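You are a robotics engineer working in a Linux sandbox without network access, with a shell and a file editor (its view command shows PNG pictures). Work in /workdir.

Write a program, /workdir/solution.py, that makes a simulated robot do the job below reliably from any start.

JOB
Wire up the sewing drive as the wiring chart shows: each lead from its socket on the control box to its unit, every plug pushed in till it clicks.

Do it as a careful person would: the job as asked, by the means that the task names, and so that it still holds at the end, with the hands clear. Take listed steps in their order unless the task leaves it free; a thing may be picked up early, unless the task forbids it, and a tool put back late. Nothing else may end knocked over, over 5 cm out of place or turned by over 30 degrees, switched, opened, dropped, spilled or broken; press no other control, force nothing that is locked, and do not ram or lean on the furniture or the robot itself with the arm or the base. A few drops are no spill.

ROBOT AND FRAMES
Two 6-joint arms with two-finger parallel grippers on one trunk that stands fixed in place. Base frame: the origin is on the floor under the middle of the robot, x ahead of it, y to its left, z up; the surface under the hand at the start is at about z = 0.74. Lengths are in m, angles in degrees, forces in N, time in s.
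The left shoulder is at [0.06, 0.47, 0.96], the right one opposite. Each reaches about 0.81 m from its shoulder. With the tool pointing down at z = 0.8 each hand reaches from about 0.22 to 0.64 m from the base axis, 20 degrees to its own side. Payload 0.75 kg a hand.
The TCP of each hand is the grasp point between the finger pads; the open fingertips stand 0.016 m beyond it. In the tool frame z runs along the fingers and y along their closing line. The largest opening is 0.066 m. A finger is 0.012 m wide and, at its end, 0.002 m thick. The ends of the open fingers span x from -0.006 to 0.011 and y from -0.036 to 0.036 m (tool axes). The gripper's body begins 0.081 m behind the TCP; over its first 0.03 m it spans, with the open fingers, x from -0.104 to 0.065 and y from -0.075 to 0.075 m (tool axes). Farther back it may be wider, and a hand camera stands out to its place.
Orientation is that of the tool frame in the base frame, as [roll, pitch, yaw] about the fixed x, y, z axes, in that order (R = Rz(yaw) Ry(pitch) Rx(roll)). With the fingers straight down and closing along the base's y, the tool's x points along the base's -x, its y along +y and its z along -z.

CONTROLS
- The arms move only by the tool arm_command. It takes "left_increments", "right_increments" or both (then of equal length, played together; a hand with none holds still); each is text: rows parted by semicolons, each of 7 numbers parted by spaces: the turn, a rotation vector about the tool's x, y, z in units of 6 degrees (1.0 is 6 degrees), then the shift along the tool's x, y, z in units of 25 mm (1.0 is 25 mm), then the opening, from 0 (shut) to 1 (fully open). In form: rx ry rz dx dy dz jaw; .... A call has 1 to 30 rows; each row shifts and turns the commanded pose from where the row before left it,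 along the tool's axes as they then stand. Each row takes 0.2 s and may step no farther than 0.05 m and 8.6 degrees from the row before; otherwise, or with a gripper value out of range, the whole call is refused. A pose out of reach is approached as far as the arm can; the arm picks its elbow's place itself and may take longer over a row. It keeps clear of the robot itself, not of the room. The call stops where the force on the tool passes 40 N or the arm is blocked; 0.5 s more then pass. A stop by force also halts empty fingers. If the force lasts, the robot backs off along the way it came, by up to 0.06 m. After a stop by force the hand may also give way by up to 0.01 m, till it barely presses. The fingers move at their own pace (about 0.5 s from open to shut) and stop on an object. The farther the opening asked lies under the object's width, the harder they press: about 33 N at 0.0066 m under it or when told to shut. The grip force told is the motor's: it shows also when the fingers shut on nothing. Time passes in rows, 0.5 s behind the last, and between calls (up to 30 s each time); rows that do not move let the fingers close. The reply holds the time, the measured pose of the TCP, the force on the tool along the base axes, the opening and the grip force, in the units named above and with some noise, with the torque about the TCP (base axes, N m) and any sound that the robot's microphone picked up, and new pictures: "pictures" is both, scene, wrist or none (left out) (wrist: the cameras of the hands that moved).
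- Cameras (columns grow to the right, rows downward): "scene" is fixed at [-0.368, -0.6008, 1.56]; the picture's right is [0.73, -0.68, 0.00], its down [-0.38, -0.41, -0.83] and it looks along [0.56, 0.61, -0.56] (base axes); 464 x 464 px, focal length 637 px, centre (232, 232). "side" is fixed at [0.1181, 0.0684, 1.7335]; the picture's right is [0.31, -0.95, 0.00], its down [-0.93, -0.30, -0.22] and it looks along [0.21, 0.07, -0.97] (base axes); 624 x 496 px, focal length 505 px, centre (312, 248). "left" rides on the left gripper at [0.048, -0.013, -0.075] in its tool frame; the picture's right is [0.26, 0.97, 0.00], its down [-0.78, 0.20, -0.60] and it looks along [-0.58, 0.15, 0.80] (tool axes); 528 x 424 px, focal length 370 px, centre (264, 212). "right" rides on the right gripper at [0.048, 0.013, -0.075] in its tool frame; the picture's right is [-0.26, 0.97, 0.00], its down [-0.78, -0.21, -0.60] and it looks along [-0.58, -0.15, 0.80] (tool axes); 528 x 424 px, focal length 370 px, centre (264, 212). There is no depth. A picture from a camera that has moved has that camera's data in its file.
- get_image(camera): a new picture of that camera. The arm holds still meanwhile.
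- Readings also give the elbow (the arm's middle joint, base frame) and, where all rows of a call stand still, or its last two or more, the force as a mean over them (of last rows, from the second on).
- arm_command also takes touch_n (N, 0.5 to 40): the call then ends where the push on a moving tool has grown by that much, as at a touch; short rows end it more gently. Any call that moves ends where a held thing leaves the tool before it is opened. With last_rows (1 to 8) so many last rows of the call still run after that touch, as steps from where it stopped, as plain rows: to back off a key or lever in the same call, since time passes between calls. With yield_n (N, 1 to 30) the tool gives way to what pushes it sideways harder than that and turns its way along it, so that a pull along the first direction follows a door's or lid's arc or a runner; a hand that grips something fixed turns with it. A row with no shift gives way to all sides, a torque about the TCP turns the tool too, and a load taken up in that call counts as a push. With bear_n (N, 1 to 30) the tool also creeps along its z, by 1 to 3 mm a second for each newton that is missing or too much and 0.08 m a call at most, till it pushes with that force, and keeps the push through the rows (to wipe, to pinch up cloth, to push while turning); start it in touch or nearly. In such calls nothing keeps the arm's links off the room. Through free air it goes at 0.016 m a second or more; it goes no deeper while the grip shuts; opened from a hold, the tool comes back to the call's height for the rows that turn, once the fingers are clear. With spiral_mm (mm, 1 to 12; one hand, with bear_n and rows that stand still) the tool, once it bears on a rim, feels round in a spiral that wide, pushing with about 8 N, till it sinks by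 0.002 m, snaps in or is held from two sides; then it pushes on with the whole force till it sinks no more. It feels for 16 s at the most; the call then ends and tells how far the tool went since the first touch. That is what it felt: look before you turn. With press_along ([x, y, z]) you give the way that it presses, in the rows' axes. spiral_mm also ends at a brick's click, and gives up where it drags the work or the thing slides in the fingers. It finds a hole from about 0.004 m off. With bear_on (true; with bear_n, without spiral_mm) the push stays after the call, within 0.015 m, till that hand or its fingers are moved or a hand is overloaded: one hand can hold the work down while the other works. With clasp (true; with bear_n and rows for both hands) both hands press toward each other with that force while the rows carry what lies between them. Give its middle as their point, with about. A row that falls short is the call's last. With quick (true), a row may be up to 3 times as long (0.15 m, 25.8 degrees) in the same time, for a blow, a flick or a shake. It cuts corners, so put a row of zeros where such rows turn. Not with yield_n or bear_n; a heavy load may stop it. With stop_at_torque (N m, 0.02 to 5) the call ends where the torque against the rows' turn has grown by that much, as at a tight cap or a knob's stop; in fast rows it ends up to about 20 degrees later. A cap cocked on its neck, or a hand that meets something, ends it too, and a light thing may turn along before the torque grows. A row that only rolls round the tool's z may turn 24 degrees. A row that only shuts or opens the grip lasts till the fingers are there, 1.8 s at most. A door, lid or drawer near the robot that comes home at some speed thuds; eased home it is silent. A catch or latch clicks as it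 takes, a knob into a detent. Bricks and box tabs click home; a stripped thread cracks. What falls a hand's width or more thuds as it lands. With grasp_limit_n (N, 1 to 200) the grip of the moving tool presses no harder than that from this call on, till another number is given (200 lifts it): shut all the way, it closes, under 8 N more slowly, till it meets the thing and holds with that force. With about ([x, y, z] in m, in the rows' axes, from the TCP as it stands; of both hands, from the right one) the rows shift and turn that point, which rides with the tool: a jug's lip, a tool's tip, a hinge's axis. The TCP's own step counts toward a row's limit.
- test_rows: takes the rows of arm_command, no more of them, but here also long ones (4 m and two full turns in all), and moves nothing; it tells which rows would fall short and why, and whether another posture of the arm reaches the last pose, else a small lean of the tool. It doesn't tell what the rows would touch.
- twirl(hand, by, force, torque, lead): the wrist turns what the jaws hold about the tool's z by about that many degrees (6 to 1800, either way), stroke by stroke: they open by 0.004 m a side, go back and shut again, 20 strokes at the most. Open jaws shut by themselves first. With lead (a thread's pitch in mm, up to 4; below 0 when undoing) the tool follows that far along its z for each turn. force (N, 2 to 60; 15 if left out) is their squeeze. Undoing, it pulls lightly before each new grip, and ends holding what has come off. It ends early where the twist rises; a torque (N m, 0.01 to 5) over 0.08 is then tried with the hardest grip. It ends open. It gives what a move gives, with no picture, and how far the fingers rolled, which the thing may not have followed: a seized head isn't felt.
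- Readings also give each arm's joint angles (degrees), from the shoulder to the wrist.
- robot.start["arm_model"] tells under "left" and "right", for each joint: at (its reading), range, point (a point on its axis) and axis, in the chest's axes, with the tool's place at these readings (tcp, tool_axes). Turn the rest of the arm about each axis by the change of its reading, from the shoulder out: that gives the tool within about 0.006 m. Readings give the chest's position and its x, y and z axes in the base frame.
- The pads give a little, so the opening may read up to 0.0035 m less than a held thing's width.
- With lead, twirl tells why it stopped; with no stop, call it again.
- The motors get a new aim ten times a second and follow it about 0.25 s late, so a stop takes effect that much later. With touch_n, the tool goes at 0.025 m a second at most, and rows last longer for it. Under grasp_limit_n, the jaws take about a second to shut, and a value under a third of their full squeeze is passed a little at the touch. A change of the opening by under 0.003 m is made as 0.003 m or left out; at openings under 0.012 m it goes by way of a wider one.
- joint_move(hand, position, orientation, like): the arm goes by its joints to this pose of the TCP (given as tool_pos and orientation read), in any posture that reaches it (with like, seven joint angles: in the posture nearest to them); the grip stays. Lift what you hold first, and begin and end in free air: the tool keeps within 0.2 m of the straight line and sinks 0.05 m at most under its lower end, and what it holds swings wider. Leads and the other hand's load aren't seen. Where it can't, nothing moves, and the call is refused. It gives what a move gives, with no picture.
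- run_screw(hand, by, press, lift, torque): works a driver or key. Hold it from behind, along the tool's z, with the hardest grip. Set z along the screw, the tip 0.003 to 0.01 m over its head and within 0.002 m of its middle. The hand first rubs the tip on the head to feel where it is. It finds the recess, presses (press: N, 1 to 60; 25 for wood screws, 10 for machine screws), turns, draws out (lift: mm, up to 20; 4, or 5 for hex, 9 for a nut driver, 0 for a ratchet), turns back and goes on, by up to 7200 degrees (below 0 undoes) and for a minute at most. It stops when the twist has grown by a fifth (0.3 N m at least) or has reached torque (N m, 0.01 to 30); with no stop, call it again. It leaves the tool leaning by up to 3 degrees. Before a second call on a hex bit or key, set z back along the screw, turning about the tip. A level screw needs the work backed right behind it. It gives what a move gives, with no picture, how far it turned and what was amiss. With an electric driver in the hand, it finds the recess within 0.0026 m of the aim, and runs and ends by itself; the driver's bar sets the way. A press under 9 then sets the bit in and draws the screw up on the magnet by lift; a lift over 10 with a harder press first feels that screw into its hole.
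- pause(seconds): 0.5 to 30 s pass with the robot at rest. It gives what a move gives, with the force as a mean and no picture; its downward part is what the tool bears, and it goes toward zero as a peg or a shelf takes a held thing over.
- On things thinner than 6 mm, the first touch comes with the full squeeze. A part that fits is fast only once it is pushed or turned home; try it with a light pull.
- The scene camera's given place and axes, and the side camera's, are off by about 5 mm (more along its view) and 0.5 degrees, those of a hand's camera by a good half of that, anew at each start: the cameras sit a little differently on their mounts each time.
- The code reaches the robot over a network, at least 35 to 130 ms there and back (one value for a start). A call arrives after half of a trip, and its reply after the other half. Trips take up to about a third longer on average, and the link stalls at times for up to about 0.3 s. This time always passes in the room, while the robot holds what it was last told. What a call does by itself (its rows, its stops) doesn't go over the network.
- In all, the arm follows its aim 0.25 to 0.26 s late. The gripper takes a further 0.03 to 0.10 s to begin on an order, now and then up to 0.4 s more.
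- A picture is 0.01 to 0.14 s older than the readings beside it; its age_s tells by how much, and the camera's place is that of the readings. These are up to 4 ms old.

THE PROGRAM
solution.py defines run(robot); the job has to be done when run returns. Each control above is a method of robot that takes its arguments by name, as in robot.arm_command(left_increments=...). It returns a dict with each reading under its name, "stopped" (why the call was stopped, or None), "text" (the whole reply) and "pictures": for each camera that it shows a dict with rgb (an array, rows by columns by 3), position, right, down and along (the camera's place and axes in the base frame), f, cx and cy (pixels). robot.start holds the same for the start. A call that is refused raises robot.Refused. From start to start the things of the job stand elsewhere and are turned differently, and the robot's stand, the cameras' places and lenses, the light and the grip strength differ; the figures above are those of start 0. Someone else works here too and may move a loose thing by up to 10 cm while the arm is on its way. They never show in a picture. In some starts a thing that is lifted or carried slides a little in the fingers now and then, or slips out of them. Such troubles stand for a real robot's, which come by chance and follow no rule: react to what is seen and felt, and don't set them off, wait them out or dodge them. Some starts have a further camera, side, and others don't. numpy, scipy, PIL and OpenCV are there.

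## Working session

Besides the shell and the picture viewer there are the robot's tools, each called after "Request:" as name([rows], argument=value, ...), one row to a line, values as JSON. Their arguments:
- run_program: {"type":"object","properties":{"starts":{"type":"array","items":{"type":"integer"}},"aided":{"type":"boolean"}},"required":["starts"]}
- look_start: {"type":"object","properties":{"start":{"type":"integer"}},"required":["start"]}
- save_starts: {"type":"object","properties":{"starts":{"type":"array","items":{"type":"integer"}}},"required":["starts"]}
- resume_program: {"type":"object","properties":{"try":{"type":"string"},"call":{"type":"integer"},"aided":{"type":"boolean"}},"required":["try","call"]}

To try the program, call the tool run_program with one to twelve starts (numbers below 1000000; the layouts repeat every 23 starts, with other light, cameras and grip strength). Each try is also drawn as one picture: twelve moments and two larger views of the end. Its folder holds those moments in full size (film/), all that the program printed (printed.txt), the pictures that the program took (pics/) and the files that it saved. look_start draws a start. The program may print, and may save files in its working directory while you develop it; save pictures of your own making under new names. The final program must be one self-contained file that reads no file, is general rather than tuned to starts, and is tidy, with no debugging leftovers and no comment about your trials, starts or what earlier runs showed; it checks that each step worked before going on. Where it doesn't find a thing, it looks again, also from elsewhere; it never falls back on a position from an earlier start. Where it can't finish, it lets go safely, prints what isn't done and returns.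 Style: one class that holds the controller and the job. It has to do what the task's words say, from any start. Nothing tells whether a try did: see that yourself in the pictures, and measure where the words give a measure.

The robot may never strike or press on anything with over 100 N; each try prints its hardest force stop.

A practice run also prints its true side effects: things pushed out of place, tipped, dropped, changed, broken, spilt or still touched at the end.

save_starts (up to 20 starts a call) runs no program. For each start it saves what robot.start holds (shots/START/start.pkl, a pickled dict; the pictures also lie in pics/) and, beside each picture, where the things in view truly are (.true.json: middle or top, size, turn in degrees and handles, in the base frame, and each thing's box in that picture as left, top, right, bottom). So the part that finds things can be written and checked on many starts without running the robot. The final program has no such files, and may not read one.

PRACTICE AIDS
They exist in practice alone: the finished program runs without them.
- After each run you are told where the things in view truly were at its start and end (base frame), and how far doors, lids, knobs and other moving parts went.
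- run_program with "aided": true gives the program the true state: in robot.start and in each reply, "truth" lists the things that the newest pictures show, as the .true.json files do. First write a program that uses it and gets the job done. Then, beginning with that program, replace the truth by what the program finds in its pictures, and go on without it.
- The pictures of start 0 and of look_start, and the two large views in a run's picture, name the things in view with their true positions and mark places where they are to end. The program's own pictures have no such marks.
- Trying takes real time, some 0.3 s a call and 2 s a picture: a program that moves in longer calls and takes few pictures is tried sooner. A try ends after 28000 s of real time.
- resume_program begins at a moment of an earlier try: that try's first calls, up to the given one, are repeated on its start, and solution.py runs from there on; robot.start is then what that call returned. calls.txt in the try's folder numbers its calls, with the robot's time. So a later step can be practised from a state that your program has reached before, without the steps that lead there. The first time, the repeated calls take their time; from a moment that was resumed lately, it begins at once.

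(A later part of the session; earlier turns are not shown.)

```bash
cd /workdir; sed -n 1,420p dev/sew.py
```

```text
"""Wire up the sewing drive: four leads, each from its socket on the control box to its unit."""
from itertools import permutations, product
from types import SimpleNamespace

import cv2
import numpy as np
from scipy.ndimage import maximum_filter
from scipy.optimize import least_squares
from scipy.spatial.transform import Rotation

# Lengths are in m; constants and tool attitudes are in degrees, joint angles in radians.
SIDE = {"left": 1.0, "right": -1.0}
TABLE = 0.74
UP = np.array([0.0, 0.0, 1.0])

# The arm, from the waist to the wrist's roll: its safe range, the dead band that friction leaves
# round each joint's aim, and the sag of that band's middle.
JOINT_RANGE = np.radians([[-120, -60, 28, -120, 16, -168], [120, 67, 150, 120, 115, 168]])
PLAY = np.radians([0.55, 1.45, 0.9, 0.4, 0.4, 0.6])
SAG = np.radians([0.0, 0.5, 0.0, 0.0, 0.15, 0.0])
# The joints' stiffness (N m per rad), and how far the waist may lag before the arm counts as blocked.
STIFFNESS = np.array([70.0, 250.0, 210.0, 40.0, 120.0, 15.0])
WAIST_LAG = np.radians(7.2)
# Likely size of an arm's errors: joint offsets (rad), then its camera's turn (rad) and shift.
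ERROR_SIZE = np.r_[np.radians([1, 1, 1, 3, 1.5, 2.5, 0.25, 0.25, 0.25]), 0.003, 0.003, 0.003]
JAW_SPAN, RELEASE_WIDTH = 0.066, 0.024
TIP_Z, TIP_FRONT, TIP_REAR, TIP_THICK = 0.016, -0.0002, 0.0096, 0.002

# The gripper behind the fingers, as boxes in the tool's frame: rail, hand camera, front housing, wrist.
GRIPPER = (((-0.03, 0.018), (-0.075, 0.075), (-0.10, -0.072)), ((0.035, 0.065), (-0.03, 0.03), (-0.095, -0.07)),
           ((-0.12, -0.06), (-0.03, 0.03), (-0.14, -0.095)), ((-0.04, 0.03), (-0.03, 0.03), (-0.23, -0.13)))

# The wiring chart, and each lead's hue (degrees) and saturation.
WIRING = {"green": ("A", "FOOT LIFT"), "red": ("B", "MOTOR"), "yellow": ("C", "TREADLE"), "purple": ("D", "LAMP")}
HUES = {"green": (148, 0.45), "red": (-3, 0.68), "yellow": (50, 0.67), "purple": (262, 0.46)}

# The drive: each socket's place along the row (to the left of the box's middle), and how bright
# its housing is beside its metal ring.
SOCKET_Z = TABLE + 0.042
SOCKETS = {"A": (0.063, 1.3), "B": (0.021, 1.3), "C": (-0.021, 1.3), "D": (-0.063, 1.3),
           "MOTOR": (0.25, 0.0), "TREADLE": (0.16, 0.5), "FOOT LIFT": (-0.16, 0.2), "LAMP": (-0.25, 1.3)}
# What stands on the table, as boxes in the row's frame (into the faces, to the left, top): the control
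# box, the chart, the neighbouring workplace, and each unit's housing, knob and feet.
FIXTURES = [(0.0, 0.10, -0.088, 0.088, 0.85), (0.085, 0.5, -0.5, 0.5, 0.87), (0.12, 0.5, -0.5, 0.9, 1.02), (-0.5, 0.5, 0.36, 0.9, 0.80)] + [
    (near, 0.06, along - half, along + half, top) for along in (-0.25, -0.16, 0.16, 0.25)
    for near, half, top in ((0.0, 0.025, 0.812), (0.01, 0.02, 0.875), (0.01, 0.04, 0.75))]

# A plug: the radius of its coloured body and of its black relief along its axis, from its middle.
BODY = ((-0.014, 0.006), (-0.012, 0.0075), (0.0163, 0.0075), (0.017, 0.0068))
RELIEF = ((-0.026, 0.003), (-0.014, 0.0048))
PIN_TIP, PIN_LENGTH, PLUG_RADIUS = 0.026, 0.009, 0.0075
PLUG_Z = TABLE + PLUG_RADIUS
CORD_REACH = 0.29

# The top view of the table: 1 mm cells, x down the rows and y along the columns.
MAP_CORNER, MAP_SHAPE = np.array([0.15, -0.55, PLUG_Z]), (450, 1100)


def unit(vectors):
    return vectors / np.linalg.norm(vectors, axis=-1, keepdims=True)


def turn(vector):
    return Rotation.from_rotvec(vector).as_matrix()


def turn_of(matrix):
    return Rotation.from_matrix(matrix).as_rotvec()


def attitude(yaw=0.0, lean=0.0, roll=0.0):
    """Tool axes with the fingers down, leant forward, rolled to the left and turned to a heading."""
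    angles = np.stack(np.broadcast_arrays(180.0 - np.asarray(lean), roll, yaw), axis=-1)
    return Rotation.from_euler("yxz", angles, degrees=True).as_matrix()


def heading_vector(yaw):
    return np.stack(np.broadcast_arrays(np.cos(np.radians(yaw)), np.sin(np.radians(yaw)), 0.0), axis=-1)


def heading_of(vector):
    return np.degrees(np.arctan2(vector[..., 1], vector[..., 0]))


def options(*ranges):
    """All combinations of the values, as one array for each range."""
    return np.array(list(product(*ranges)), float).T


def turned(axes, points):
    """Each point turned by its axes."""
    return (axes @ points[..., None])[..., 0]


def socket_pattern(housing, pitch, blur):
    """What a socket looks like from the front: a dark hole in a metal ring in its housing."""
    half = int(0.0061 / pitch)
    fine = (np.arange(5 * (2 * half + 1)) - 5 * half - 2) * pitch / 5
    radius = np.hypot(*np.meshgrid(fine, fine))
    levels = np.select([radius < 0.0031, radius < 0.0039], [0.0, 1.0], housing).astype(np.float32)
    levels = cv2.GaussianBlur(levels, (0, 0), min(blur, 0.0005) * 5 / pitch)
    return cv2.resize(levels, (2 * half + 1,) * 2, interpolation=cv2.INTER_AREA)


def peak_of(score):
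    """Column and row of a map's highest value, to a fraction of a cell."""
    row, column = np.array(np.unravel_index(score[1:-1, 1:-1].argmax(), np.array(score.shape) - 2)) + 1
    triples = score[row, column - 1:column + 2], score[row - 1:row + 2, column]
    return np.array([column, row]) + [np.clip((a - c) / min(2 * (a - 2 * b + c), -1e-9), -1, 1) for a, b, c in triples]


def finger_corners(width, back):
    """Both fingers' corners (inner rear, inner front, outer front, outer rear) so far behind the tips."""
    rear, front = TIP_REAR + 0.202 * back, TIP_FRONT - 0.351 * back
    inner, outer = width / 2 + 0.096 * back, width / 2 + TIP_THICK + 0.436 * back
    finger = np.array([[rear, inner], [front, inner], [front, outer], [rear, outer]])
    finger = np.c_[finger, np.full(4, TIP_Z - back)]
    return np.array([finger, finger * [1, -1, 1]])


def gripper_points(width):
    """Points all over the gripper, in the tool's frame."""
    fingers = [finger_corners(width, back).reshape(-1, 3) for back in np.arange(0.0, 0.073, 0.008)]
    return np.vstack(fingers + [options(x, np.linspace(*y, 5), z).T for x, y, z in GRIPPER])


def plug_points(plug, shape):
    """Rings of points on a part of a plug."""
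    side = unit(np.cross(plug.axis, UP))
    angles = np.linspace(0, 2 * np.pi, 32, endpoint=False)[:, None]
    ring = np.cos(angles) * side + np.sin(angles) * np.cross(side, plug.axis)
    return np.vstack([plug.centre + along * plug.axis + radius * ring for along, radius in shape])


def holding(held, yaw, roll):
    """Tool axes that give a held plug this heading, level, with the hand rolled about it."""
    up = unit(held.axis[2] * held.axis - UP)
    angles = np.stack(np.broadcast_arrays(roll, yaw), axis=-1)
    return Rotation.from_euler("xz", angles, degrees=True).as_matrix() @ np.array([held.axis, np.cross(up, held.axis), up])


def map_pixels(points):
    return (points - MAP_CORNER)[..., 1::-1] * 1000 + 0.5


def fill_hull(mask, pixels, value):
    cv2.fillConvexPoly(mask, cv2.convexHull(np.clip(pixels, -1e4, 1e4).astype(np.int32)), value)


def sample(image, pixels):
    """Image values at pixel positions (an array of rows of them); zero outside."""
    at = (pixels - 0.5).astype(np.float32)
    return cv2.remap(image, at[..., 0], at[..., 1], cv2.INTER_LINEAR)


def find_edges(inside, pixels, normals, reach):
    """Where the map `inside` falls off most steeply along each outward normal, and by how much."""
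    steps = np.arange(-reach - 1, reach + 1.1, 0.5)
    profile = sample(inside, pixels[:, None] + steps[:, None] * normals[:, None])
    drop = profile[:, :-4] - profile[:, 4:]
    best = np.clip(drop.argmax(axis=1), 1, drop.shape[1] - 2)
    before, peak, after = (drop[np.arange(len(best)), best + k] for k in (-1, 0, 1))
    fraction = np.clip((before - after) / np.minimum(2 * (before - 2 * peak + after), -1e-6), -1, 1)
    return pixels + (steps[best + 2] + 0.5 * fraction)[:, None] * normals, peak


class Job:
    def __init__(self, robot):
        self.robot = robot
        self.now = robot.start
        self.arms = {}
        for hand in SIDE:
            self.set_up_arm(hand)
        self.survey_views = []
        self.matches = []
        self.sightings = []
        self.sockets = {name: SimpleNamespace(name=name, along=along, housing=housing, wired=False)
                        for name, (along, housing) in SOCKETS.items()}
        self.row = np.zeros(3)
        self.plugs = []
        self.cords = {colour: np.zeros(MAP_SHAPE, np.float32) for colour in WIRING}
        self.setbacks = []

    # ---- Kinematics ----

    def set_up_arm(self, hand):
        model = self.now["arm_model"][hand]
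        points = np.array(model["point"])
        upper = points[3] - points[1]
        self.arms[hand] = arm = SimpleNamespace(
            shoulder=points[1] + self.now["chest position"],
            upper=np.linalg.norm(upper),
            crook=np.arctan2(np.hypot(*upper[:2]), upper[2]) - np.radians(model["at"][1]),
            fore=np.linalg.norm(points[5] - points[3]),
            hand=np.linalg.norm(model["tcp"] - points[5]),
            error=np.zeros(12), sag=SAG.copy(), play=PLAY.copy(), jaw=1.0, finger_edges=None, white=None, held=None)
        arm.aim = self.read_joints(hand)
        tcp, axes = self.forward(hand, arm.aim)
        picture = self.now["pictures"][hand]
        arm.eye = (picture["position"] - tcp) @ axes
        arm.eye_axes = axes.T @ self.picture_axes(picture)
        arm.f, arm.centre = picture["f"], np.array([picture["cx"], picture["cy"]])

    def forward(self, hand, joints):
        """The TCP and the tool's axes at these joint angles (one set or many)."""
        arm = self.arms[hand]
        waist, shoulder, elbow = np.moveaxis(joints[..., :3], -1, 0)
        upper = Rotation.from_euler("ZY", np.stack([waist, shoulder + arm.crook], axis=-1))
        fore = Rotation.from_euler("ZY", np.stack([waist, shoulder + elbow], axis=-1))
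        axes = (fore * Rotation.from_euler("ZYZ", joints[..., 3:])).as_matrix()
        return arm.shoulder + upper.apply(UP * arm.upper) + fore.apply(UP * arm.fore) + axes[..., 2] * arm.hand, axes

    def inverse(self, hand, tcp, axes):
        """Joint angles for these poses; a pose too far away gets a straight elbow."""
        arm = self.arms[hand]
        wrist = tcp - axes[..., 2] * arm.hand - arm.shoulder
        x, y, z = np.moveaxis(wrist, -1, 0)
        span = np.linalg.norm(wrist, axis=-1)
        bend = np.arccos(np.clip((span**2 - arm.upper**2 - arm.fore**2) / (2 * arm.upper * arm.fore), -1, 1))
        rise = np.arctan2(np.hypot(x, y), z) - np.arctan2(arm.fore * np.sin(bend), arm.upper + arm.fore * np.cos(bend))
        waist = np.arctan2(y, x)
        fore = Rotation.from_euler("ZY", np.stack([waist, rise + bend], axis=-1))
        wrist_angles = (fore.inv() * Rotation.from_matrix(axes)).as_euler("ZYZ")
        return np.concatenate([np.stack([waist, rise - arm.crook, bend + arm.crook], axis=-1), wrist_angles], axis=-1)

    @staticmethod
    def joint_room(joints):
        """How far (degrees) the nearest joint is from the end of its safe range."""
        return np.degrees(np.minimum(joints - JOINT_RANGE[0], JOINT_RANGE[1] - joints).min(axis=-1))

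    def read_joints(self, hand):
        axes = Rotation.from_euler("xyz", self.now[hand + "_orientation"], degrees=True).as_matrix()
        return self.inverse(hand, np.array(self.now[hand + "_tool_pos"]), axes)

    def joints(self, hand):
        """The true joint angles: the motors' readings plus the calibrated offsets."""
        return self.read_joints(hand) + self.arms[hand].error[:6]

    def pose(self, hand):
        return self.forward(hand, self.joints(hand))

    def place_of(self, hand, point):
        """Where a point that rides with the tool is."""
        tcp, axes = self.pose(hand)
        return tcp + axes @ point

    def jacobian(self, hand, point):
        """How a point that rides with the tool moves with each joint."""
        tcp, axes = self.forward(hand, self.joints(hand) + np.vstack([np.zeros(6), 1e-4 * np.eye(6)]))
        places = tcp + axes @ point
        return (places[1:] - places[0]).T / 1e-4

    # ---- Motion ----

    def send(self, hand, aims):
        """Play a list of joint aims; false if the arm stopped or fell short."""
        arm = self.arms[hand]
        aims = np.vstack([self.joint_path(hand, start, goal, 0.045, 8.0) for start, goal in zip([arm.aim, *aims], aims)])
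        for first in range(0, len(aims), 30):
            part = np.array([arm.aim, *aims[first:first + 30]])
            tcp, axes = self.forward(hand, part)
            back = axes[:-1].transpose(0, 2, 1)
            turns = np.degrees(turn_of(back @ axes[1:])) / 6.0
            shifts = turned(back, np.diff(tcp, axis=0)) / 0.025
            rows = "; ".join(" ".join(f"{v:.5f}" for v in (*a, *b, arm.jaw)) for a, b in zip(turns, shifts))
            self.now = self.robot.arm_command(**{hand + "_increments": rows})
            if self.now["stopped"] or "out of reach" in self.now["text"]:
                arm.aim, arm.sag = self.read_joints(hand), SAG.copy()
                return False
            arm.aim = part[-1]
        return True

    def follow(self, hand, path):
        """Go along a path of true joint angles, aiming ahead by each joint's dead band."""
        arm = self.arms[hand]
        aim, passed, way, aims = arm.aim, self.joints(hand), np.zeros(6), []
        for joints in path:
            moving = np.abs(joints - passed) > np.radians([0.025, 0.025, 0.04, 0.15, 0.15, 0.2])
            way = np.where(moving, np.sign(joints - passed), way)
            passed = np.where(moving, joints, passed)
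            aim = np.where(moving, joints - arm.error[:6] - arm.sag + way * arm.play / 2, aim)
            aims.append(aim)
        if not self.send(hand, aims):
            return False
        arm.sag = np.where(way != 0, self.read_joints(hand) - arm.aim + way * arm.play / 2, arm.sag)
        return True

    def measure_play(self, hand):
        """Rock all joints to and fro to learn their dead bands."""
        arm, lags = self.arms[hand], []
        middle = self.read_joints(hand)
        for way in (1, -1, 1, -1):
            if not self.send(hand, np.linspace(arm.aim, middle + way * np.radians(2.0), 4)[1:]):
                return
            lags.append(way * (arm.aim - self.read_joints(hand)))
        arm.play = np.clip(np.sum(lags, axis=0) / 2, 0.5 * PLAY, 1.7 * PLAY)
        arm.sag = lags[-1] - arm.play / 2

    def straight_path(self, hand, start, tcp, axes, step):
        """Joint angles along the straight line from a posture to a pose."""
        here, facing = self.forward(hand, start)
        twist = turn_of(facing.T @ axes)
        count = int(max(np.linalg.norm(tcp - here) / step, np.linalg.norm(twist) / np.radians(6.0))) + 1
        share = np.arange(1, count + 1)[:, None] / count
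        return self.inverse(hand, here + share * (tcp - here), facing @ turn(share * twist))

    def joint_path(self, hand, start, goal, step=0.03, degrees=6.0):
        """Joint angles evenly between two postures, close enough together to be rows."""
        tcp, axes = self.forward(hand, np.linspace(start, goal, 11))
        shift = np.linalg.norm(np.diff(tcp, axis=0), axis=1).max()
        twist = np.linalg.norm(turn_of(axes[:-1].transpose(0, 2, 1) @ axes[1:]), axis=1).max()
        return np.linspace(start, goal, int(10 * max(shift / step, twist / np.radians(degrees))) + 2)[1:]

    def move(self, hand, tcp, axes, step=0.012):
        """Go straight to a pose."""
        return self.follow(hand, self.straight_path(hand, self.joints(hand), tcp, axes, step))

    def shift(self, hand, *offsets):
        """Go straight by each of these offsets in turn."""
        tcp, axes = self.pose(hand)
        path = [self.joints(hand)]
        for goal in tcp + np.cumsum(offsets, axis=0):
            path.extend(self.straight_path(hand, path[-1], goal, axes, 0.012))
        return self.follow(hand, path[1:])

    def steer(self, hand, point, goal):
        """One fine step that brings a point that rides with the tool onto its goal, by the three large joints."""
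        change = np.linalg.solve(self.jacobian(hand, point)[:, :3], goal - self.place_of(hand, point))
        return self.follow(hand, [self.joints(hand) + np.r_[change, 0, 0, 0]])

    def set_jaw(self, hand, width):
        """Open or shut the fingers; gives the opening that they come to."""
        self.arms[hand].jaw = min(1.0, width / JAW_SPAN)
        self.send(hand, [self.arms[hand].aim])
        return self.now[hand + "_width"]

    def clearance(self, tcp, axes, points):
        """For each pose, the least gap between these points of the tool and the drive with its plugs."""
        places = (tcp[:, None] + points @ axes.transpose(0, 2, 1) - [*self.row[:2], 0]) @ turn(UP * np.radians(self.row[2]))
        boxes = [([near, right, 0], [far, left, top], 0.0) for near, far, right, left, top in FIXTURES]
        boxes += [([-0.035, socket.along, SOCKET_Z], [0, socket.along, SOCKET_Z], PLUG_RADIUS)
                  for socket in self.sockets.values() if socket.wired]
        return np.min([np.linalg.norm(places - np.clip(places, low, high), axis=-1).min(axis=1) - radius
                       for low, high, radius in boxes], axis=0)

    def travel(self, hand, goal):
        """Go to a posture through free air, by a detour upwards and backwards if the direct way is too tight."""
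        start, held = self.joints(hand), self.arms[hand].held
        points = gripper_points(self.now[hand + "_width"])
        if held:
            points = np.vstack([points, plug_points(held, BODY + ((PIN_TIP, 0.003),))[::8]])
        tcp, axes = self.forward(hand, np.array([start, goal]))
        ways = []
        for back, up in ((0, 0), (0.02, 0.01), (0, 0.03), (0.03, 0.04), (0.06, 0.03), (0.02, 0.08), (0.07, 0.08), (0.05, 0.13)):
            stops = [start, *self.inverse(hand, tcp + [-back, 0, up], axes), goal] if up else [start, goal]
            path = np.vstack([self.joint_path(hand, *ends, 0.02 if held else 0.03) for ends in zip(stops, stops[1:])])
            places, facings = self.forward(hand, np.vstack([start, path]))
            gaps = (places[:, None] + points @ facings.transpose(0, 2, 1))[..., 2].min(axis=1) - TABLE - 0.02
            if self.sightings:
                gaps = np.minimum(gaps, self.clearance(places, facings, points))
            spare = min(gaps.min() - min(0.015, gaps[0] - 0.002, gaps[-1] - 0.002), 0.0)
            ways.append((spare + 0.002 * min(self.joint_room(path).min() + 5, 0.0), path))
            if ways[-1][0] == 0:
                break
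        return self.follow(hand, max(ways, key=lambda way: way[0])[1])

    def park(self, hand):
        return self.travel(hand, self.inverse(hand, np.array([0.28, 0.36 * SIDE[hand], 1.02]), attitude()))

    # ---- Cameras ----

    @staticmethod
    def picture_axes(picture):
        return turn(turn_of(np.array([picture["right"], picture["down"], picture["along"]]).T))

    def look(self, hand):
        """A picture by a hand's camera, with the joint readings that go with it."""
        arm = self.arms[hand]
        picture = self.robot.get_image(camera=hand)["pictures"][hand]
        axes = self.picture_axes(picture) @ arm.eye_axes.T
        view = SimpleNamespace(hand=hand, rgb=np.asarray(picture["rgb"]), width=self.now[hand + "_width"],
                               joints=self.inverse(hand, picture["position"] - axes @ arm.eye, axes))
        self.place_camera(view)
        view.grey, view.free = view.rgb.mean(axis=2, dtype=np.float32), self.free_pixels(view)
        return view

    def face_on(self, view, image, middle, yaw, size, pitch):
        """Part of a picture redrawn as an upright face at this heading looks from straight in front."""
        arm = self.arms[view.hand]
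        columns, rows = (2 * int(length / pitch / 2) + 1 for length in size)
        right, down = heading_vector(yaw - 90) * pitch, -UP * pitch
        corner = middle - right * (columns // 2) - down * (rows // 2)
        lens = np.array([[arm.f, 0, arm.centre[0] - 0.5], [0, arm.f, arm.centre[1] - 0.5], [0, 0, 1]])
        warp = lens @ view.axes.T @ np.c_[right, down, corner - view.eye]
        return cv2.warpPerspective(image, warp, (columns, rows), flags=cv2.INTER_LINEAR | cv2.WARP_INVERSE_MAP)

    def mount(self, hand):
        """The camera's true place and axes in the tool's frame."""
        arm = self.arms[hand]
        return arm.eye + arm.error[9:], turn(arm.error[6:9]) @ arm.eye_axes

    def place_camera(self, view):
        view.tcp, view.tool = self.forward(view.hand, view.joints + self.arms[view.hand].error[:6])
        eye, axes = self.mount(view.hand)
        view.eye, view.axes = view.tcp + view.tool @ eye, view.tool @ axes

    def project(self, view, points):
        arm = self.arms[view.hand]
        local = (points - view.eye) @ view.axes
        return local[..., :2] / np.maximum(local[..., 2:], 1e-4) * arm.f + arm.centre

    def rays(self, view, pixels):
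        arm = self.arms[view.hand]
        return unit(np.insert((pixels - arm.centre) / arm.f, 2, 1.0, axis=-1)) @ view.axes.T

    def on_level(self, view, pixels, height):
        """Where the rays through these pixels meet a level plane."""
        rays = self.rays(view, pixels)
        return view.eye + rays * (height - view.eye[2]) / np.minimum(rays[..., 2:], -1e-6)
```

```bash
cd /workdir; sed -n 420,760p dev/sew.py
```

```text
    def free_pixels(self, view, margin=3):
        """The part of a picture that the camera's own fingers leave open."""
        mask = np.ones(view.rgb.shape[:2], np.uint8)
        for corners in np.concatenate([finger_corners(view.width, back) for back in (0.0, 0.075)], axis=1):
            fill_hull(mask, self.project(view, view.tcp + corners @ view.tool.T), 0)
        return cv2.erode(mask, np.ones((2 * margin + 1,) * 2, np.uint8))

    # ---- Calibration ----

    def finger_outline(self, view):
        """Pixels along the outline of the open fingertips, and the outward normals there."""
        tips, roots = finger_corners(view.width, 0.0), finger_corners(view.width, 0.022)
        pixels, normals = [], []
        for tip, root in zip(tips, roots):
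            tip, root = (self.project(view, view.tcp + corners @ view.tool.T) for corners in (tip, root))
            for start, end in ((tip[3], root[3]), (tip[1], root[1]), (tip[0], tip[1])):
                normal = unit((end - start)[::-1] * [-1, 1])
                pixels.append(np.linspace(start, end, 12)[2:-2])
                normals += [normal * np.sign(normal @ (start - np.vstack([tip, root]).mean(axis=0)))] * 8
        return np.vstack(pixels), np.array(normals)

    def calibrate_mount(self, hand):
        """Find where the camera sits on its hand from how the fingertips show in its pictures."""
        arm = self.arms[hand]
        views = [view for view in self.survey_views if view.hand == hand]
        dark = 255 - np.mean([view.rgb.mean(axis=2) for view in views], axis=0).astype(np.float32)

        def misfit(shift):
            arm.error[9:] = shift
            self.place_camera(views[0])
            return self.finger_misfit(views[0])

        for reach in (30, 20, 10, 5, 3):
            self.place_camera(views[0])
            pixels, normals = self.finger_outline(views[0])
            arm.finger_edges = find_edges(dark, pixels, normals, reach)[0], normals
            misfit(least_squares(misfit, arm.error[9:].copy(), x_scale=0.001, loss="soft_l1", f_scale=reach / 10).x)
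        for view in views:
            self.place_camera(view)
            view.free = self.free_pixels(view)

    def calibrate_white(self, hand):
        """Take the colour of the table in front of the drive for the camera's white."""
        spots = np.r_[self.row[:2], TABLE] + options(np.arange(-0.15, -0.02, 0.005), np.arange(-0.25, 0.25, 0.005), [0]).T
        colours = [sample(view.rgb, pixels)[sample(view.free, pixels) > 0] for view in self.survey_views if view.hand == hand
                   for pixels in [self.project(view, spots[None])]]
        self.arms[hand].white = np.median(np.vstack(colours), axis=0).astype(np.float32)

    def finger_misfit(self, view):
        edges, normals = self.arms[view.hand].finger_edges
        return ((self.finger_outline(view)[0] - edges) * normals).sum(axis=1)

    def add_survey_view(self, view):
        """Keep a view for the calibration, with its features matched to those of the earlier ones."""
        grey = cv2.cvtColor(view.rgb, cv2.COLOR_RGB2GRAY)
        finder = cv2.SIFT_create(1200, contrastThreshold=0.015, enable_precise_upscale=True)
        keys, marks = finder.detectAndCompute(grey, self.free_pixels(view, 16))
        if len(keys) < 10:
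            return
        view.keys, view.marks = np.array([key.pt for key in keys]) + 0.5, unit(np.sqrt(marks))
        for other in self.survey_views:
            likeness = view.marks @ other.marks.T
            gaps = 1 - np.sort(likeness, axis=1)[:, -2:]
            best = likeness.argmax(axis=1)
            good = (gaps[:, 1] < 0.55 * gaps[:, 0]) & (likeness.argmax(axis=0)[best] == np.arange(len(best)))
            if good.sum() >= 8:
                self.matches.append((view, other, view.keys[good], other.keys[best[good]]))
        self.survey_views.append(view)

    def match_misfit(self, match):
        """By how many pixels each matched pair of rays misses meeting."""
        one, other, pixels, other_pixels = match
        ray, other_ray, base = self.rays(one, pixels), self.rays(other, other_pixels), other.eye - one.eye
        lever = np.sqrt((np.cross(base, ray)**2 + np.cross(base, other_ray)**2).sum(axis=1))
        return np.cross(ray, other_ray) @ base / (lever + 1e-6) * self.arms[one.hand].f

    def calibrate(self, scales):
        """Fit both arms' joint offsets and camera mounts, and the row's place, so that all survey views agree."""
        first_views = [next(view for view in self.survey_views if view.hand == hand) for hand in SIDE]
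        row = self.row

        def misfit(errors):
            for arm, error in zip(self.arms.values(), errors[:24].reshape(2, 12)):
                arm.error = error * ERROR_SIZE
            self.place_row(row + errors[24:] * [0.05, 0.05, 10.0])
            for view in self.survey_views:
                self.place_camera(view)
            features = [self.match_misfit(match) for match in self.matches]
            sockets = [self.project(view, socket.place) - pixel for view, socket, pixel in self.sightings]
            return np.concatenate(features + sockets * 12 + [self.finger_misfit(view) for view in first_views])

        errors = np.concatenate([arm.error / ERROR_SIZE for arm in self.arms.values()] + [np.zeros(3)])
        each = np.eye(len(errors))
        for scale in np.repeat(scales, 2):
            miss = misfit(errors)
            slopes = np.array([misfit(errors + step) - miss for step in 1e-3 * each]) / 1e-3
            change = np.zeros(len(errors))
            for _ in range(8):
                weighted = slopes / (scale**2 + (miss + change @ slopes)**2) / 4
                change = -np.linalg.solve(weighted @ slopes.T + each, weighted @ miss + errors)
            errors = errors + change
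        miss = np.abs(misfit(errors))
        return np.median(miss) < 0.7 and (miss < 1.0).sum() > 400

    # ---- Choosing poses ----

    def vantage(self, hand, target, distance, yaw, lean, roll):
        """The reachable posture most like the wished one from which the camera sees a point between the fingers."""
        changes = options(range(-60, 61, 10), range(-24, 25, 8), range(-30, 31, 10), (0, 0.04, 0.08, 0.14)).T
        axes = attitude(*(changes[:, :3] + [yaw, lean, roll]).T)
        eye, eye_axes = self.mount(hand)
        tcp = target - axes @ eye - (axes @ eye_axes[:, 2]) * (distance + changes[:, 3:])
        joints = self.inverse(hand, tcp, axes)
        cost = np.linalg.norm(changes / [20, 12, 20, 0.05], axis=1)
        cost[(self.joint_room(joints) < 6) | (tcp[:, 2] < TABLE + 0.05) | (tcp[:, 0] < 0.2)] = np.inf
        best = np.argsort(cost)[:200]
        if self.sightings:
            cost[best] += np.where(self.clearance(tcp[best], axes[best], gripper_points(JAW_SPAN)) < 0.015, np.inf, 0)
        best = best[cost[best].argmin()]
        return joints[best] if np.isfinite(cost[best]) else None

    def reach_cost(self, hand, tcp, axes):
        """Nothing for poses well inside an arm's range, more near its end and infinite beyond."""
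        room = self.joint_room(self.inverse(hand, tcp, axes))
        return np.where(room > 1, np.maximum(1 - room / 14, 0)**2, np.inf)

    # ---- Finding the drive ----

    def find_row(self):
        """Roughly where the middle of the row of units is, from the blue foot lift."""
        for y, yaw in ((-0.16, 5), (-0.22, -15), (-0.10, 25), (-0.30, 20)):
            self.travel("right", self.inverse("right", np.array([0.30, y, 0.97]), attitude(yaw, -5)))
            view = self.look("right")
            red, green, blue = np.moveaxis(cv2.blur(view.rgb, (3, 3)).astype(float), -1, 0)
            mask = (blue > 1.9 * red + 5) & (blue > 1.35 * green) & (green > red)
            _, _, boxes, centres = cv2.connectedComponentsWithStats(mask.astype(np.uint8))
            places = self.on_level(view, centres[1:], TABLE + 0.045)
            sizes = boxes[1:, 4] * (np.abs(places[:, 0] - 0.53) < 0.14)
            if len(sizes) and sizes.max() > 1200:
                return places[sizes.argmax()] + [-0.015, 0.162, 0.0]
        return None

    def survey(self, middle):
        """Look at the row from many sides with both hands."""
        # Place along the row towards the hand's own side, distance, yaw, lean and roll of each view.
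        stations = ((0.25, 0.17, -25, 15, 5), (0.24, 0.18, 5, 18, -10), (0.22, 0.19, 35, 15, -20), (0.16, 0.17, 20, 22, -5),
                    (0.17, 0.17, -20, 18, -5), (0.10, 0.34, -35, 0, 15), (0.0, 0.36, -10, 10, -5), (0.02, 0.20, -30, 20, 10),
                    (-0.02, 0.20, 0, 25, -25), (0.04, 0.20, 35, 15, -15))
        for hand, side in SIDE.items():
            for along, distance, yaw, lean, roll in stations:
                joints = self.vantage(hand, middle + [0, side * along, 0], distance, side * yaw, lean, side * roll)
                if joints is not None and self.travel(hand, joints):
                    self.add_survey_view(self.look(hand))
            if self.travel(hand, self.inverse(hand, np.array([0.38, 0.15 * side, 0.88]), attitude(0, 20))):
                self.measure_play(hand)
            self.park(hand)
            self.calibrate_mount(hand)
        return self.calibrate((15.0, 5.0, 2.0, 0.8))

    def socket_likeness(self, view, housing, middle, yaw, size, pitch):
        """How much each spot of an upright face looks like a socket in a view; NaN where it is hidden."""
        pattern = socket_pattern(housing, pitch, np.linalg.norm(middle - view.eye) / self.arms[view.hand].f)
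        half = len(pattern) // 2
        size = np.add(size, 2 * half * pitch)
        face, free = (self.face_on(view, image, middle, yaw, size, pitch) for image in (view.grey, view.free))
        if free.any():
            face[free == 0] = np.median(face[free > 0])
        seen = cv2.blur(free.astype(np.float32), pattern.shape)[half:-half, half:-half] > 0.8
        return np.where(seen, cv2.matchTemplate(face, pattern, cv2.TM_CCOEFF_NORMED), np.nan)

    def place_row(self, row):
        """Put the sockets where they are for this place (x, y) and heading of the row."""
        self.row = row
        for socket in self.sockets.values():
            socket.place = np.r_[row[:2], SOCKET_Z] + socket.along * heading_vector(row[2] + 90)

    def find_sockets(self, middle):
        """Find the row by the views' joint vote for its eight sockets, and calibrate on them."""
        depths, half = middle[0] + np.arange(-0.06, 0.061, 0.002), 400
        votes = {}
        for housing in {socket.housing for socket in self.sockets.values()}:
            planes = []
            for x in depths:
                maps = np.array([self.socket_likeness(view, housing, np.array([x, middle[1], SOCKET_Z]), 0,
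                                                      (0.002 * half + 1e-6, 0.02), 0.001) for view in self.survey_views])
                planes.append((np.nansum(np.maximum(maps, 0)**2, axis=0) / (np.isfinite(maps).sum(axis=0) + 1)).max(axis=0))
            votes[housing] = maximum_filter(np.array(planes), 3)
        yaws = np.arange(-12.0, 12.1, 0.25)
        score = np.array([sum(np.roll(votes[socket.housing], np.round(socket.along * heading_vector(yaw + 90)[:2] * [-500, 1000]).astype(int), (0, 1))
                              for socket in self.sockets.values()) for yaw in yaws])
        if score.max() < 3.0:
            return False
        yaw, depth, column = np.unravel_index(score.argmax(), score.shape)
        self.place_row(np.array([depths[depth], middle[1] - 0.001 * (column - half), yaws[yaw]]))
        for reach, scales in ((0.008, (8.0, 3.0, 1.0)), (0.003, (0.8, 0.4))):
            self.sightings = [(view, socket, pixel) for view in self.survey_views for socket in self.sockets.values()
                              if (pixel := self.sight_socket(view, socket, reach)) is not None]
            if len(self.sightings) < 20 or not self.calibrate(scales):
                return False
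        return True

    def sight_socket(self, view, socket, reach):
        """The pixel at which a view shows a socket, if it shows it near where it is believed to be."""
        pitch, yaw = 0.00025, self.row[2]
        if unit(socket.place - view.eye) @ heading_vector(yaw) < 0.45:
            return None
        likeness = np.nan_to_num(self.socket_likeness(view, socket.housing, socket.place, yaw, (2 * reach,) * 2, pitch))
        if likeness.max() < 0.55 or likeness[len(likeness) // 2, len(likeness) // 2] == 0:
            return None
        right, down = (peak_of(likeness) - len(likeness) // 2) * pitch
        return self.project(view, socket.place + right * heading_vector(yaw - 90) - down * UP)

    # ---- Finding the plugs ----

    def look_at_leads(self, hand):
        """A view with how strongly each pixel shows each lead's colour, and how bright it is."""
        view = self.look(hand)
        self.add_tints(view)
        return view

    def add_tints(self, view):
        rgb = view.rgb / self.arms[view.hand].white
        chroma = rgb @ np.exp(2j * np.pi / 3 * np.arange(3))
        view.bright, view.tints = rgb.max(axis=2), {}
        for colour, (hue, saturation) in HUES.items():
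            own = chroma * np.exp(-1j * np.radians(hue))
            view.tints[colour] = (np.maximum(own.real - 2 * np.abs(own.imag), 0) / saturation).astype(np.float32)

    def seated_plug(self, colour, socket):
        inward = heading_vector(self.row[2])
        return SimpleNamespace(colour=colour, centre=socket.place - (PIN_TIP - PIN_LENGTH) * inward, axis=inward)

    def loose_plugs(self, view, cords):
        """The plugs that a view shows on the table; enters the cords that it shows in the top views."""
        cells = MAP_CORNER + np.dstack([*np.indices(MAP_SHAPE), np.zeros(MAP_SHAPE)]) * 0.001
        pixels = self.project(view, cells)
        seen = sample(view.free, pixels) * ((cells[..., :2] - self.row[:2]) @ heading_vector(self.row[2])[:2] < 0.03) > 0
        dark = np.clip((0.62 - sample(view.bright, pixels)) / 0.25, 0, 1) * seen
        plugs = []
        for colour, names in WIRING.items():
            share = np.clip(1.5 * view.tints[colour] / (view.bright + 0.05) - 0.15, 0, 1)
            cords[colour][seen] = sample(share, pixels)[seen]
            for name in names:
                if self.sockets[name].wired:
                    fill_hull(share, self.project(view, plug_points(self.seated_plug(colour, self.sockets[name]), BODY)), 0)
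            plugs += self.match_plugs(colour, sample(share, pixels) * seen, dark)
        return [plug for plug in plugs if self.fit_plug(plug, [view], UP, PLUG_Z, 0.001)]

    @staticmethod
    def match_plugs(colour, share, dark):
        """Spots of a top view with a coloured body of a plug's size and a dark relief behind it."""
        thick = np.argwhere(cv2.blur(share, (11, 11))[::2, ::2] > 0.62) * 2
        if not len(thick):
            return []
        yaws = np.arange(0.0, 360.0, 10.0)
        spots = MAP_CORNER + np.c_[thick, np.zeros(len(thick))][:900] * 0.001

        def mean_over(image, along, across):
            along, across = options(along, across)[..., None, None] * 0.001
            points = spots[:, None, None] + along * heading_vector(yaws) + across * heading_vector(yaws + 90)
            return sample(image, map_pixels(points).reshape(len(spots), -1, 2)).reshape(points.shape[:3]).mean(axis=1)

        score = (mean_over(share, range(-10, 16, 6), (-5, 0, 5)) - 0.6 * mean_over(share, range(-10, 16, 6), (-11, 11))
                 - 0.4 * mean_over(share, (-19, 22), (-5, 0, 5)) + 0.5 * mean_over(dark * (1 - share), (-23, -20, -17), (-1.5, 1.5)))
        plugs = []
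        while score.max() > 0.85:
            spot, yaw = np.unravel_index(score.argmax(), score.shape)
            plugs.append(SimpleNamespace(colour=colour, centre=spots[spot], axis=heading_vector(yaws[yaw]), score=score.max()))
            score[np.linalg.norm(spots - spots[spot], axis=1) < 0.014] = 0
        return plugs

    def outline(self, view, plug, shape, count):
        """Points of a part of a plug that lie evenly along its outline in a view, and the outward normals there."""
        corners = plug_points(plug, shape)
        pixels = self.project(view, corners)
        ring = cv2.convexHull(pixels.astype(np.float32), returnPoints=False)[:, 0]
        ring = np.r_[ring, ring[0]]
        sides = np.diff(pixels[ring], axis=0)
        run = np.r_[0, np.cumsum(np.linalg.norm(sides, axis=1))]
        share, side = np.modf(np.interp(np.linspace(0, run[-1], count, endpoint=False), run, np.arange(len(run))))
        side = side.astype(int)
        points = corners[ring[side]] + share[:, None] * np.diff(corners[ring], axis=0)[side]
        return points, unit(sides[side, ::-1] * [1, -1])

    def plug_edges(self, view, plug, reach):
        """The plug's outline points in open sight, their normals, the edges found near them and which are clear."""
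        reach = max(2, round(reach * self.arms[view.hand].f / np.linalg.norm(plug.centre - view.eye)))
        parts = [(BODY, view.tints[plug.colour], 70), (RELIEF, -view.bright, 30)]
        if (view.eye - plug.centre) @ plug.axis < RELIEF[1][0]:
            parts.reverse()
        free, found = view.free.copy(), []
        for shape, inside, count in parts:
            points, normals = self.outline(view, plug, shape, count)
            pixels = self.project(view, points)
            edges, strength = find_edges(inside, pixels, normals, reach)
            open_sight = sample(free, pixels[None])[0] > 0
            found.append([values[open_sight] for values in (points, normals, edges, strength > 0.06)])
            fill_hull(free, pixels + normals, 0)
        return [np.concatenate(values) for values in zip(*found)]

    def fit_plug(self, plug, views, normal, level, slack):
        """Fit a plug, known to lie about in a given plane, to its outlines in the views; false if it doesn't match them."""
        for reach in (0.005, 0.003, 0.002, 0.001, 0.001):
            found = [self.plug_edges(view, plug, reach) for view in views]
            sizes = [np.linalg.norm(plug.centre - view.eye) / self.arms[view.hand].f for view in views]

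            def misses(change):
                moved = turn(change[3:])
                return [((self.project(view, plug.centre + change[:3] + (points - plug.centre) @ moved.T) - edges) * normals).sum(axis=1)
                        for view, (points, normals, edges, _) in zip(views, found)]

            def misfit(change):
                plane = ((plug.centre + change[:3]) @ normal - level) / slack, turn(change[3:]) @ plug.axis @ normal * 0.025 / slack
                pixels = [(scale / 2 * np.sign(miss) * np.sqrt(np.log1p((miss / scale)**2)))[clear] for miss, (*_, clear), size
                          in zip(misses(change), found, sizes) for scale in [max(0.7, 0.3 * reach / size)]]
                return np.concatenate([*pixels, plane, change / [0.005, 0.005, 0.005, 0.2, 0.2, 0.2]])

            change = least_squares(misfit, np.zeros(6), x_scale=[0.001] * 3 + [0.04] * 3, max_nfev=8).x
            plug.match = min(((np.abs(miss) < max(1.0, 0.0006 / size)) & clear).sum() / max(len(miss), 45)
                             for miss, (*_, clear), size in zip(misses(change), found, sizes))
            plug.centre, plug.axis = plug.centre + change[:3], turn(change[3:]) @ plug.axis
        return plug.match > 0.5

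    def scan_table(self, thorough=False):
        """Look over the table with both hands for the loose plugs and the cords."""
        # Where each view is aimed (x, and y towards the hand's own side), and its yaw and lean.
        stations = [(0.46, 0.27, 0, -8), (0.46, 0.07, 0, -8)]
        if thorough:
            stations += [(0.30, 0.02, -25, -25), (0.44, 0.16, 25, -20), (0.32, 0.22, 0, -25), (0.42, 0.36, -15, -20)]
        sighted = []
        for cords in self.cords.values():
            cords[:] = 0
        for hand, side in SIDE.items():
            for x, y, yaw, lean in stations:
                target = np.array([x + self.row[0] - 0.5, side * y + 0.6 * self.row[1], TABLE])
                joints = self.vantage(hand, target, 0.40, side * yaw, lean, 0)
                if joints is not None and self.travel(hand, joints):
                    sighted += self.loose_plugs(self.look_at_leads(hand), self.cords)
            self.park(hand)
        self.plugs = []
```

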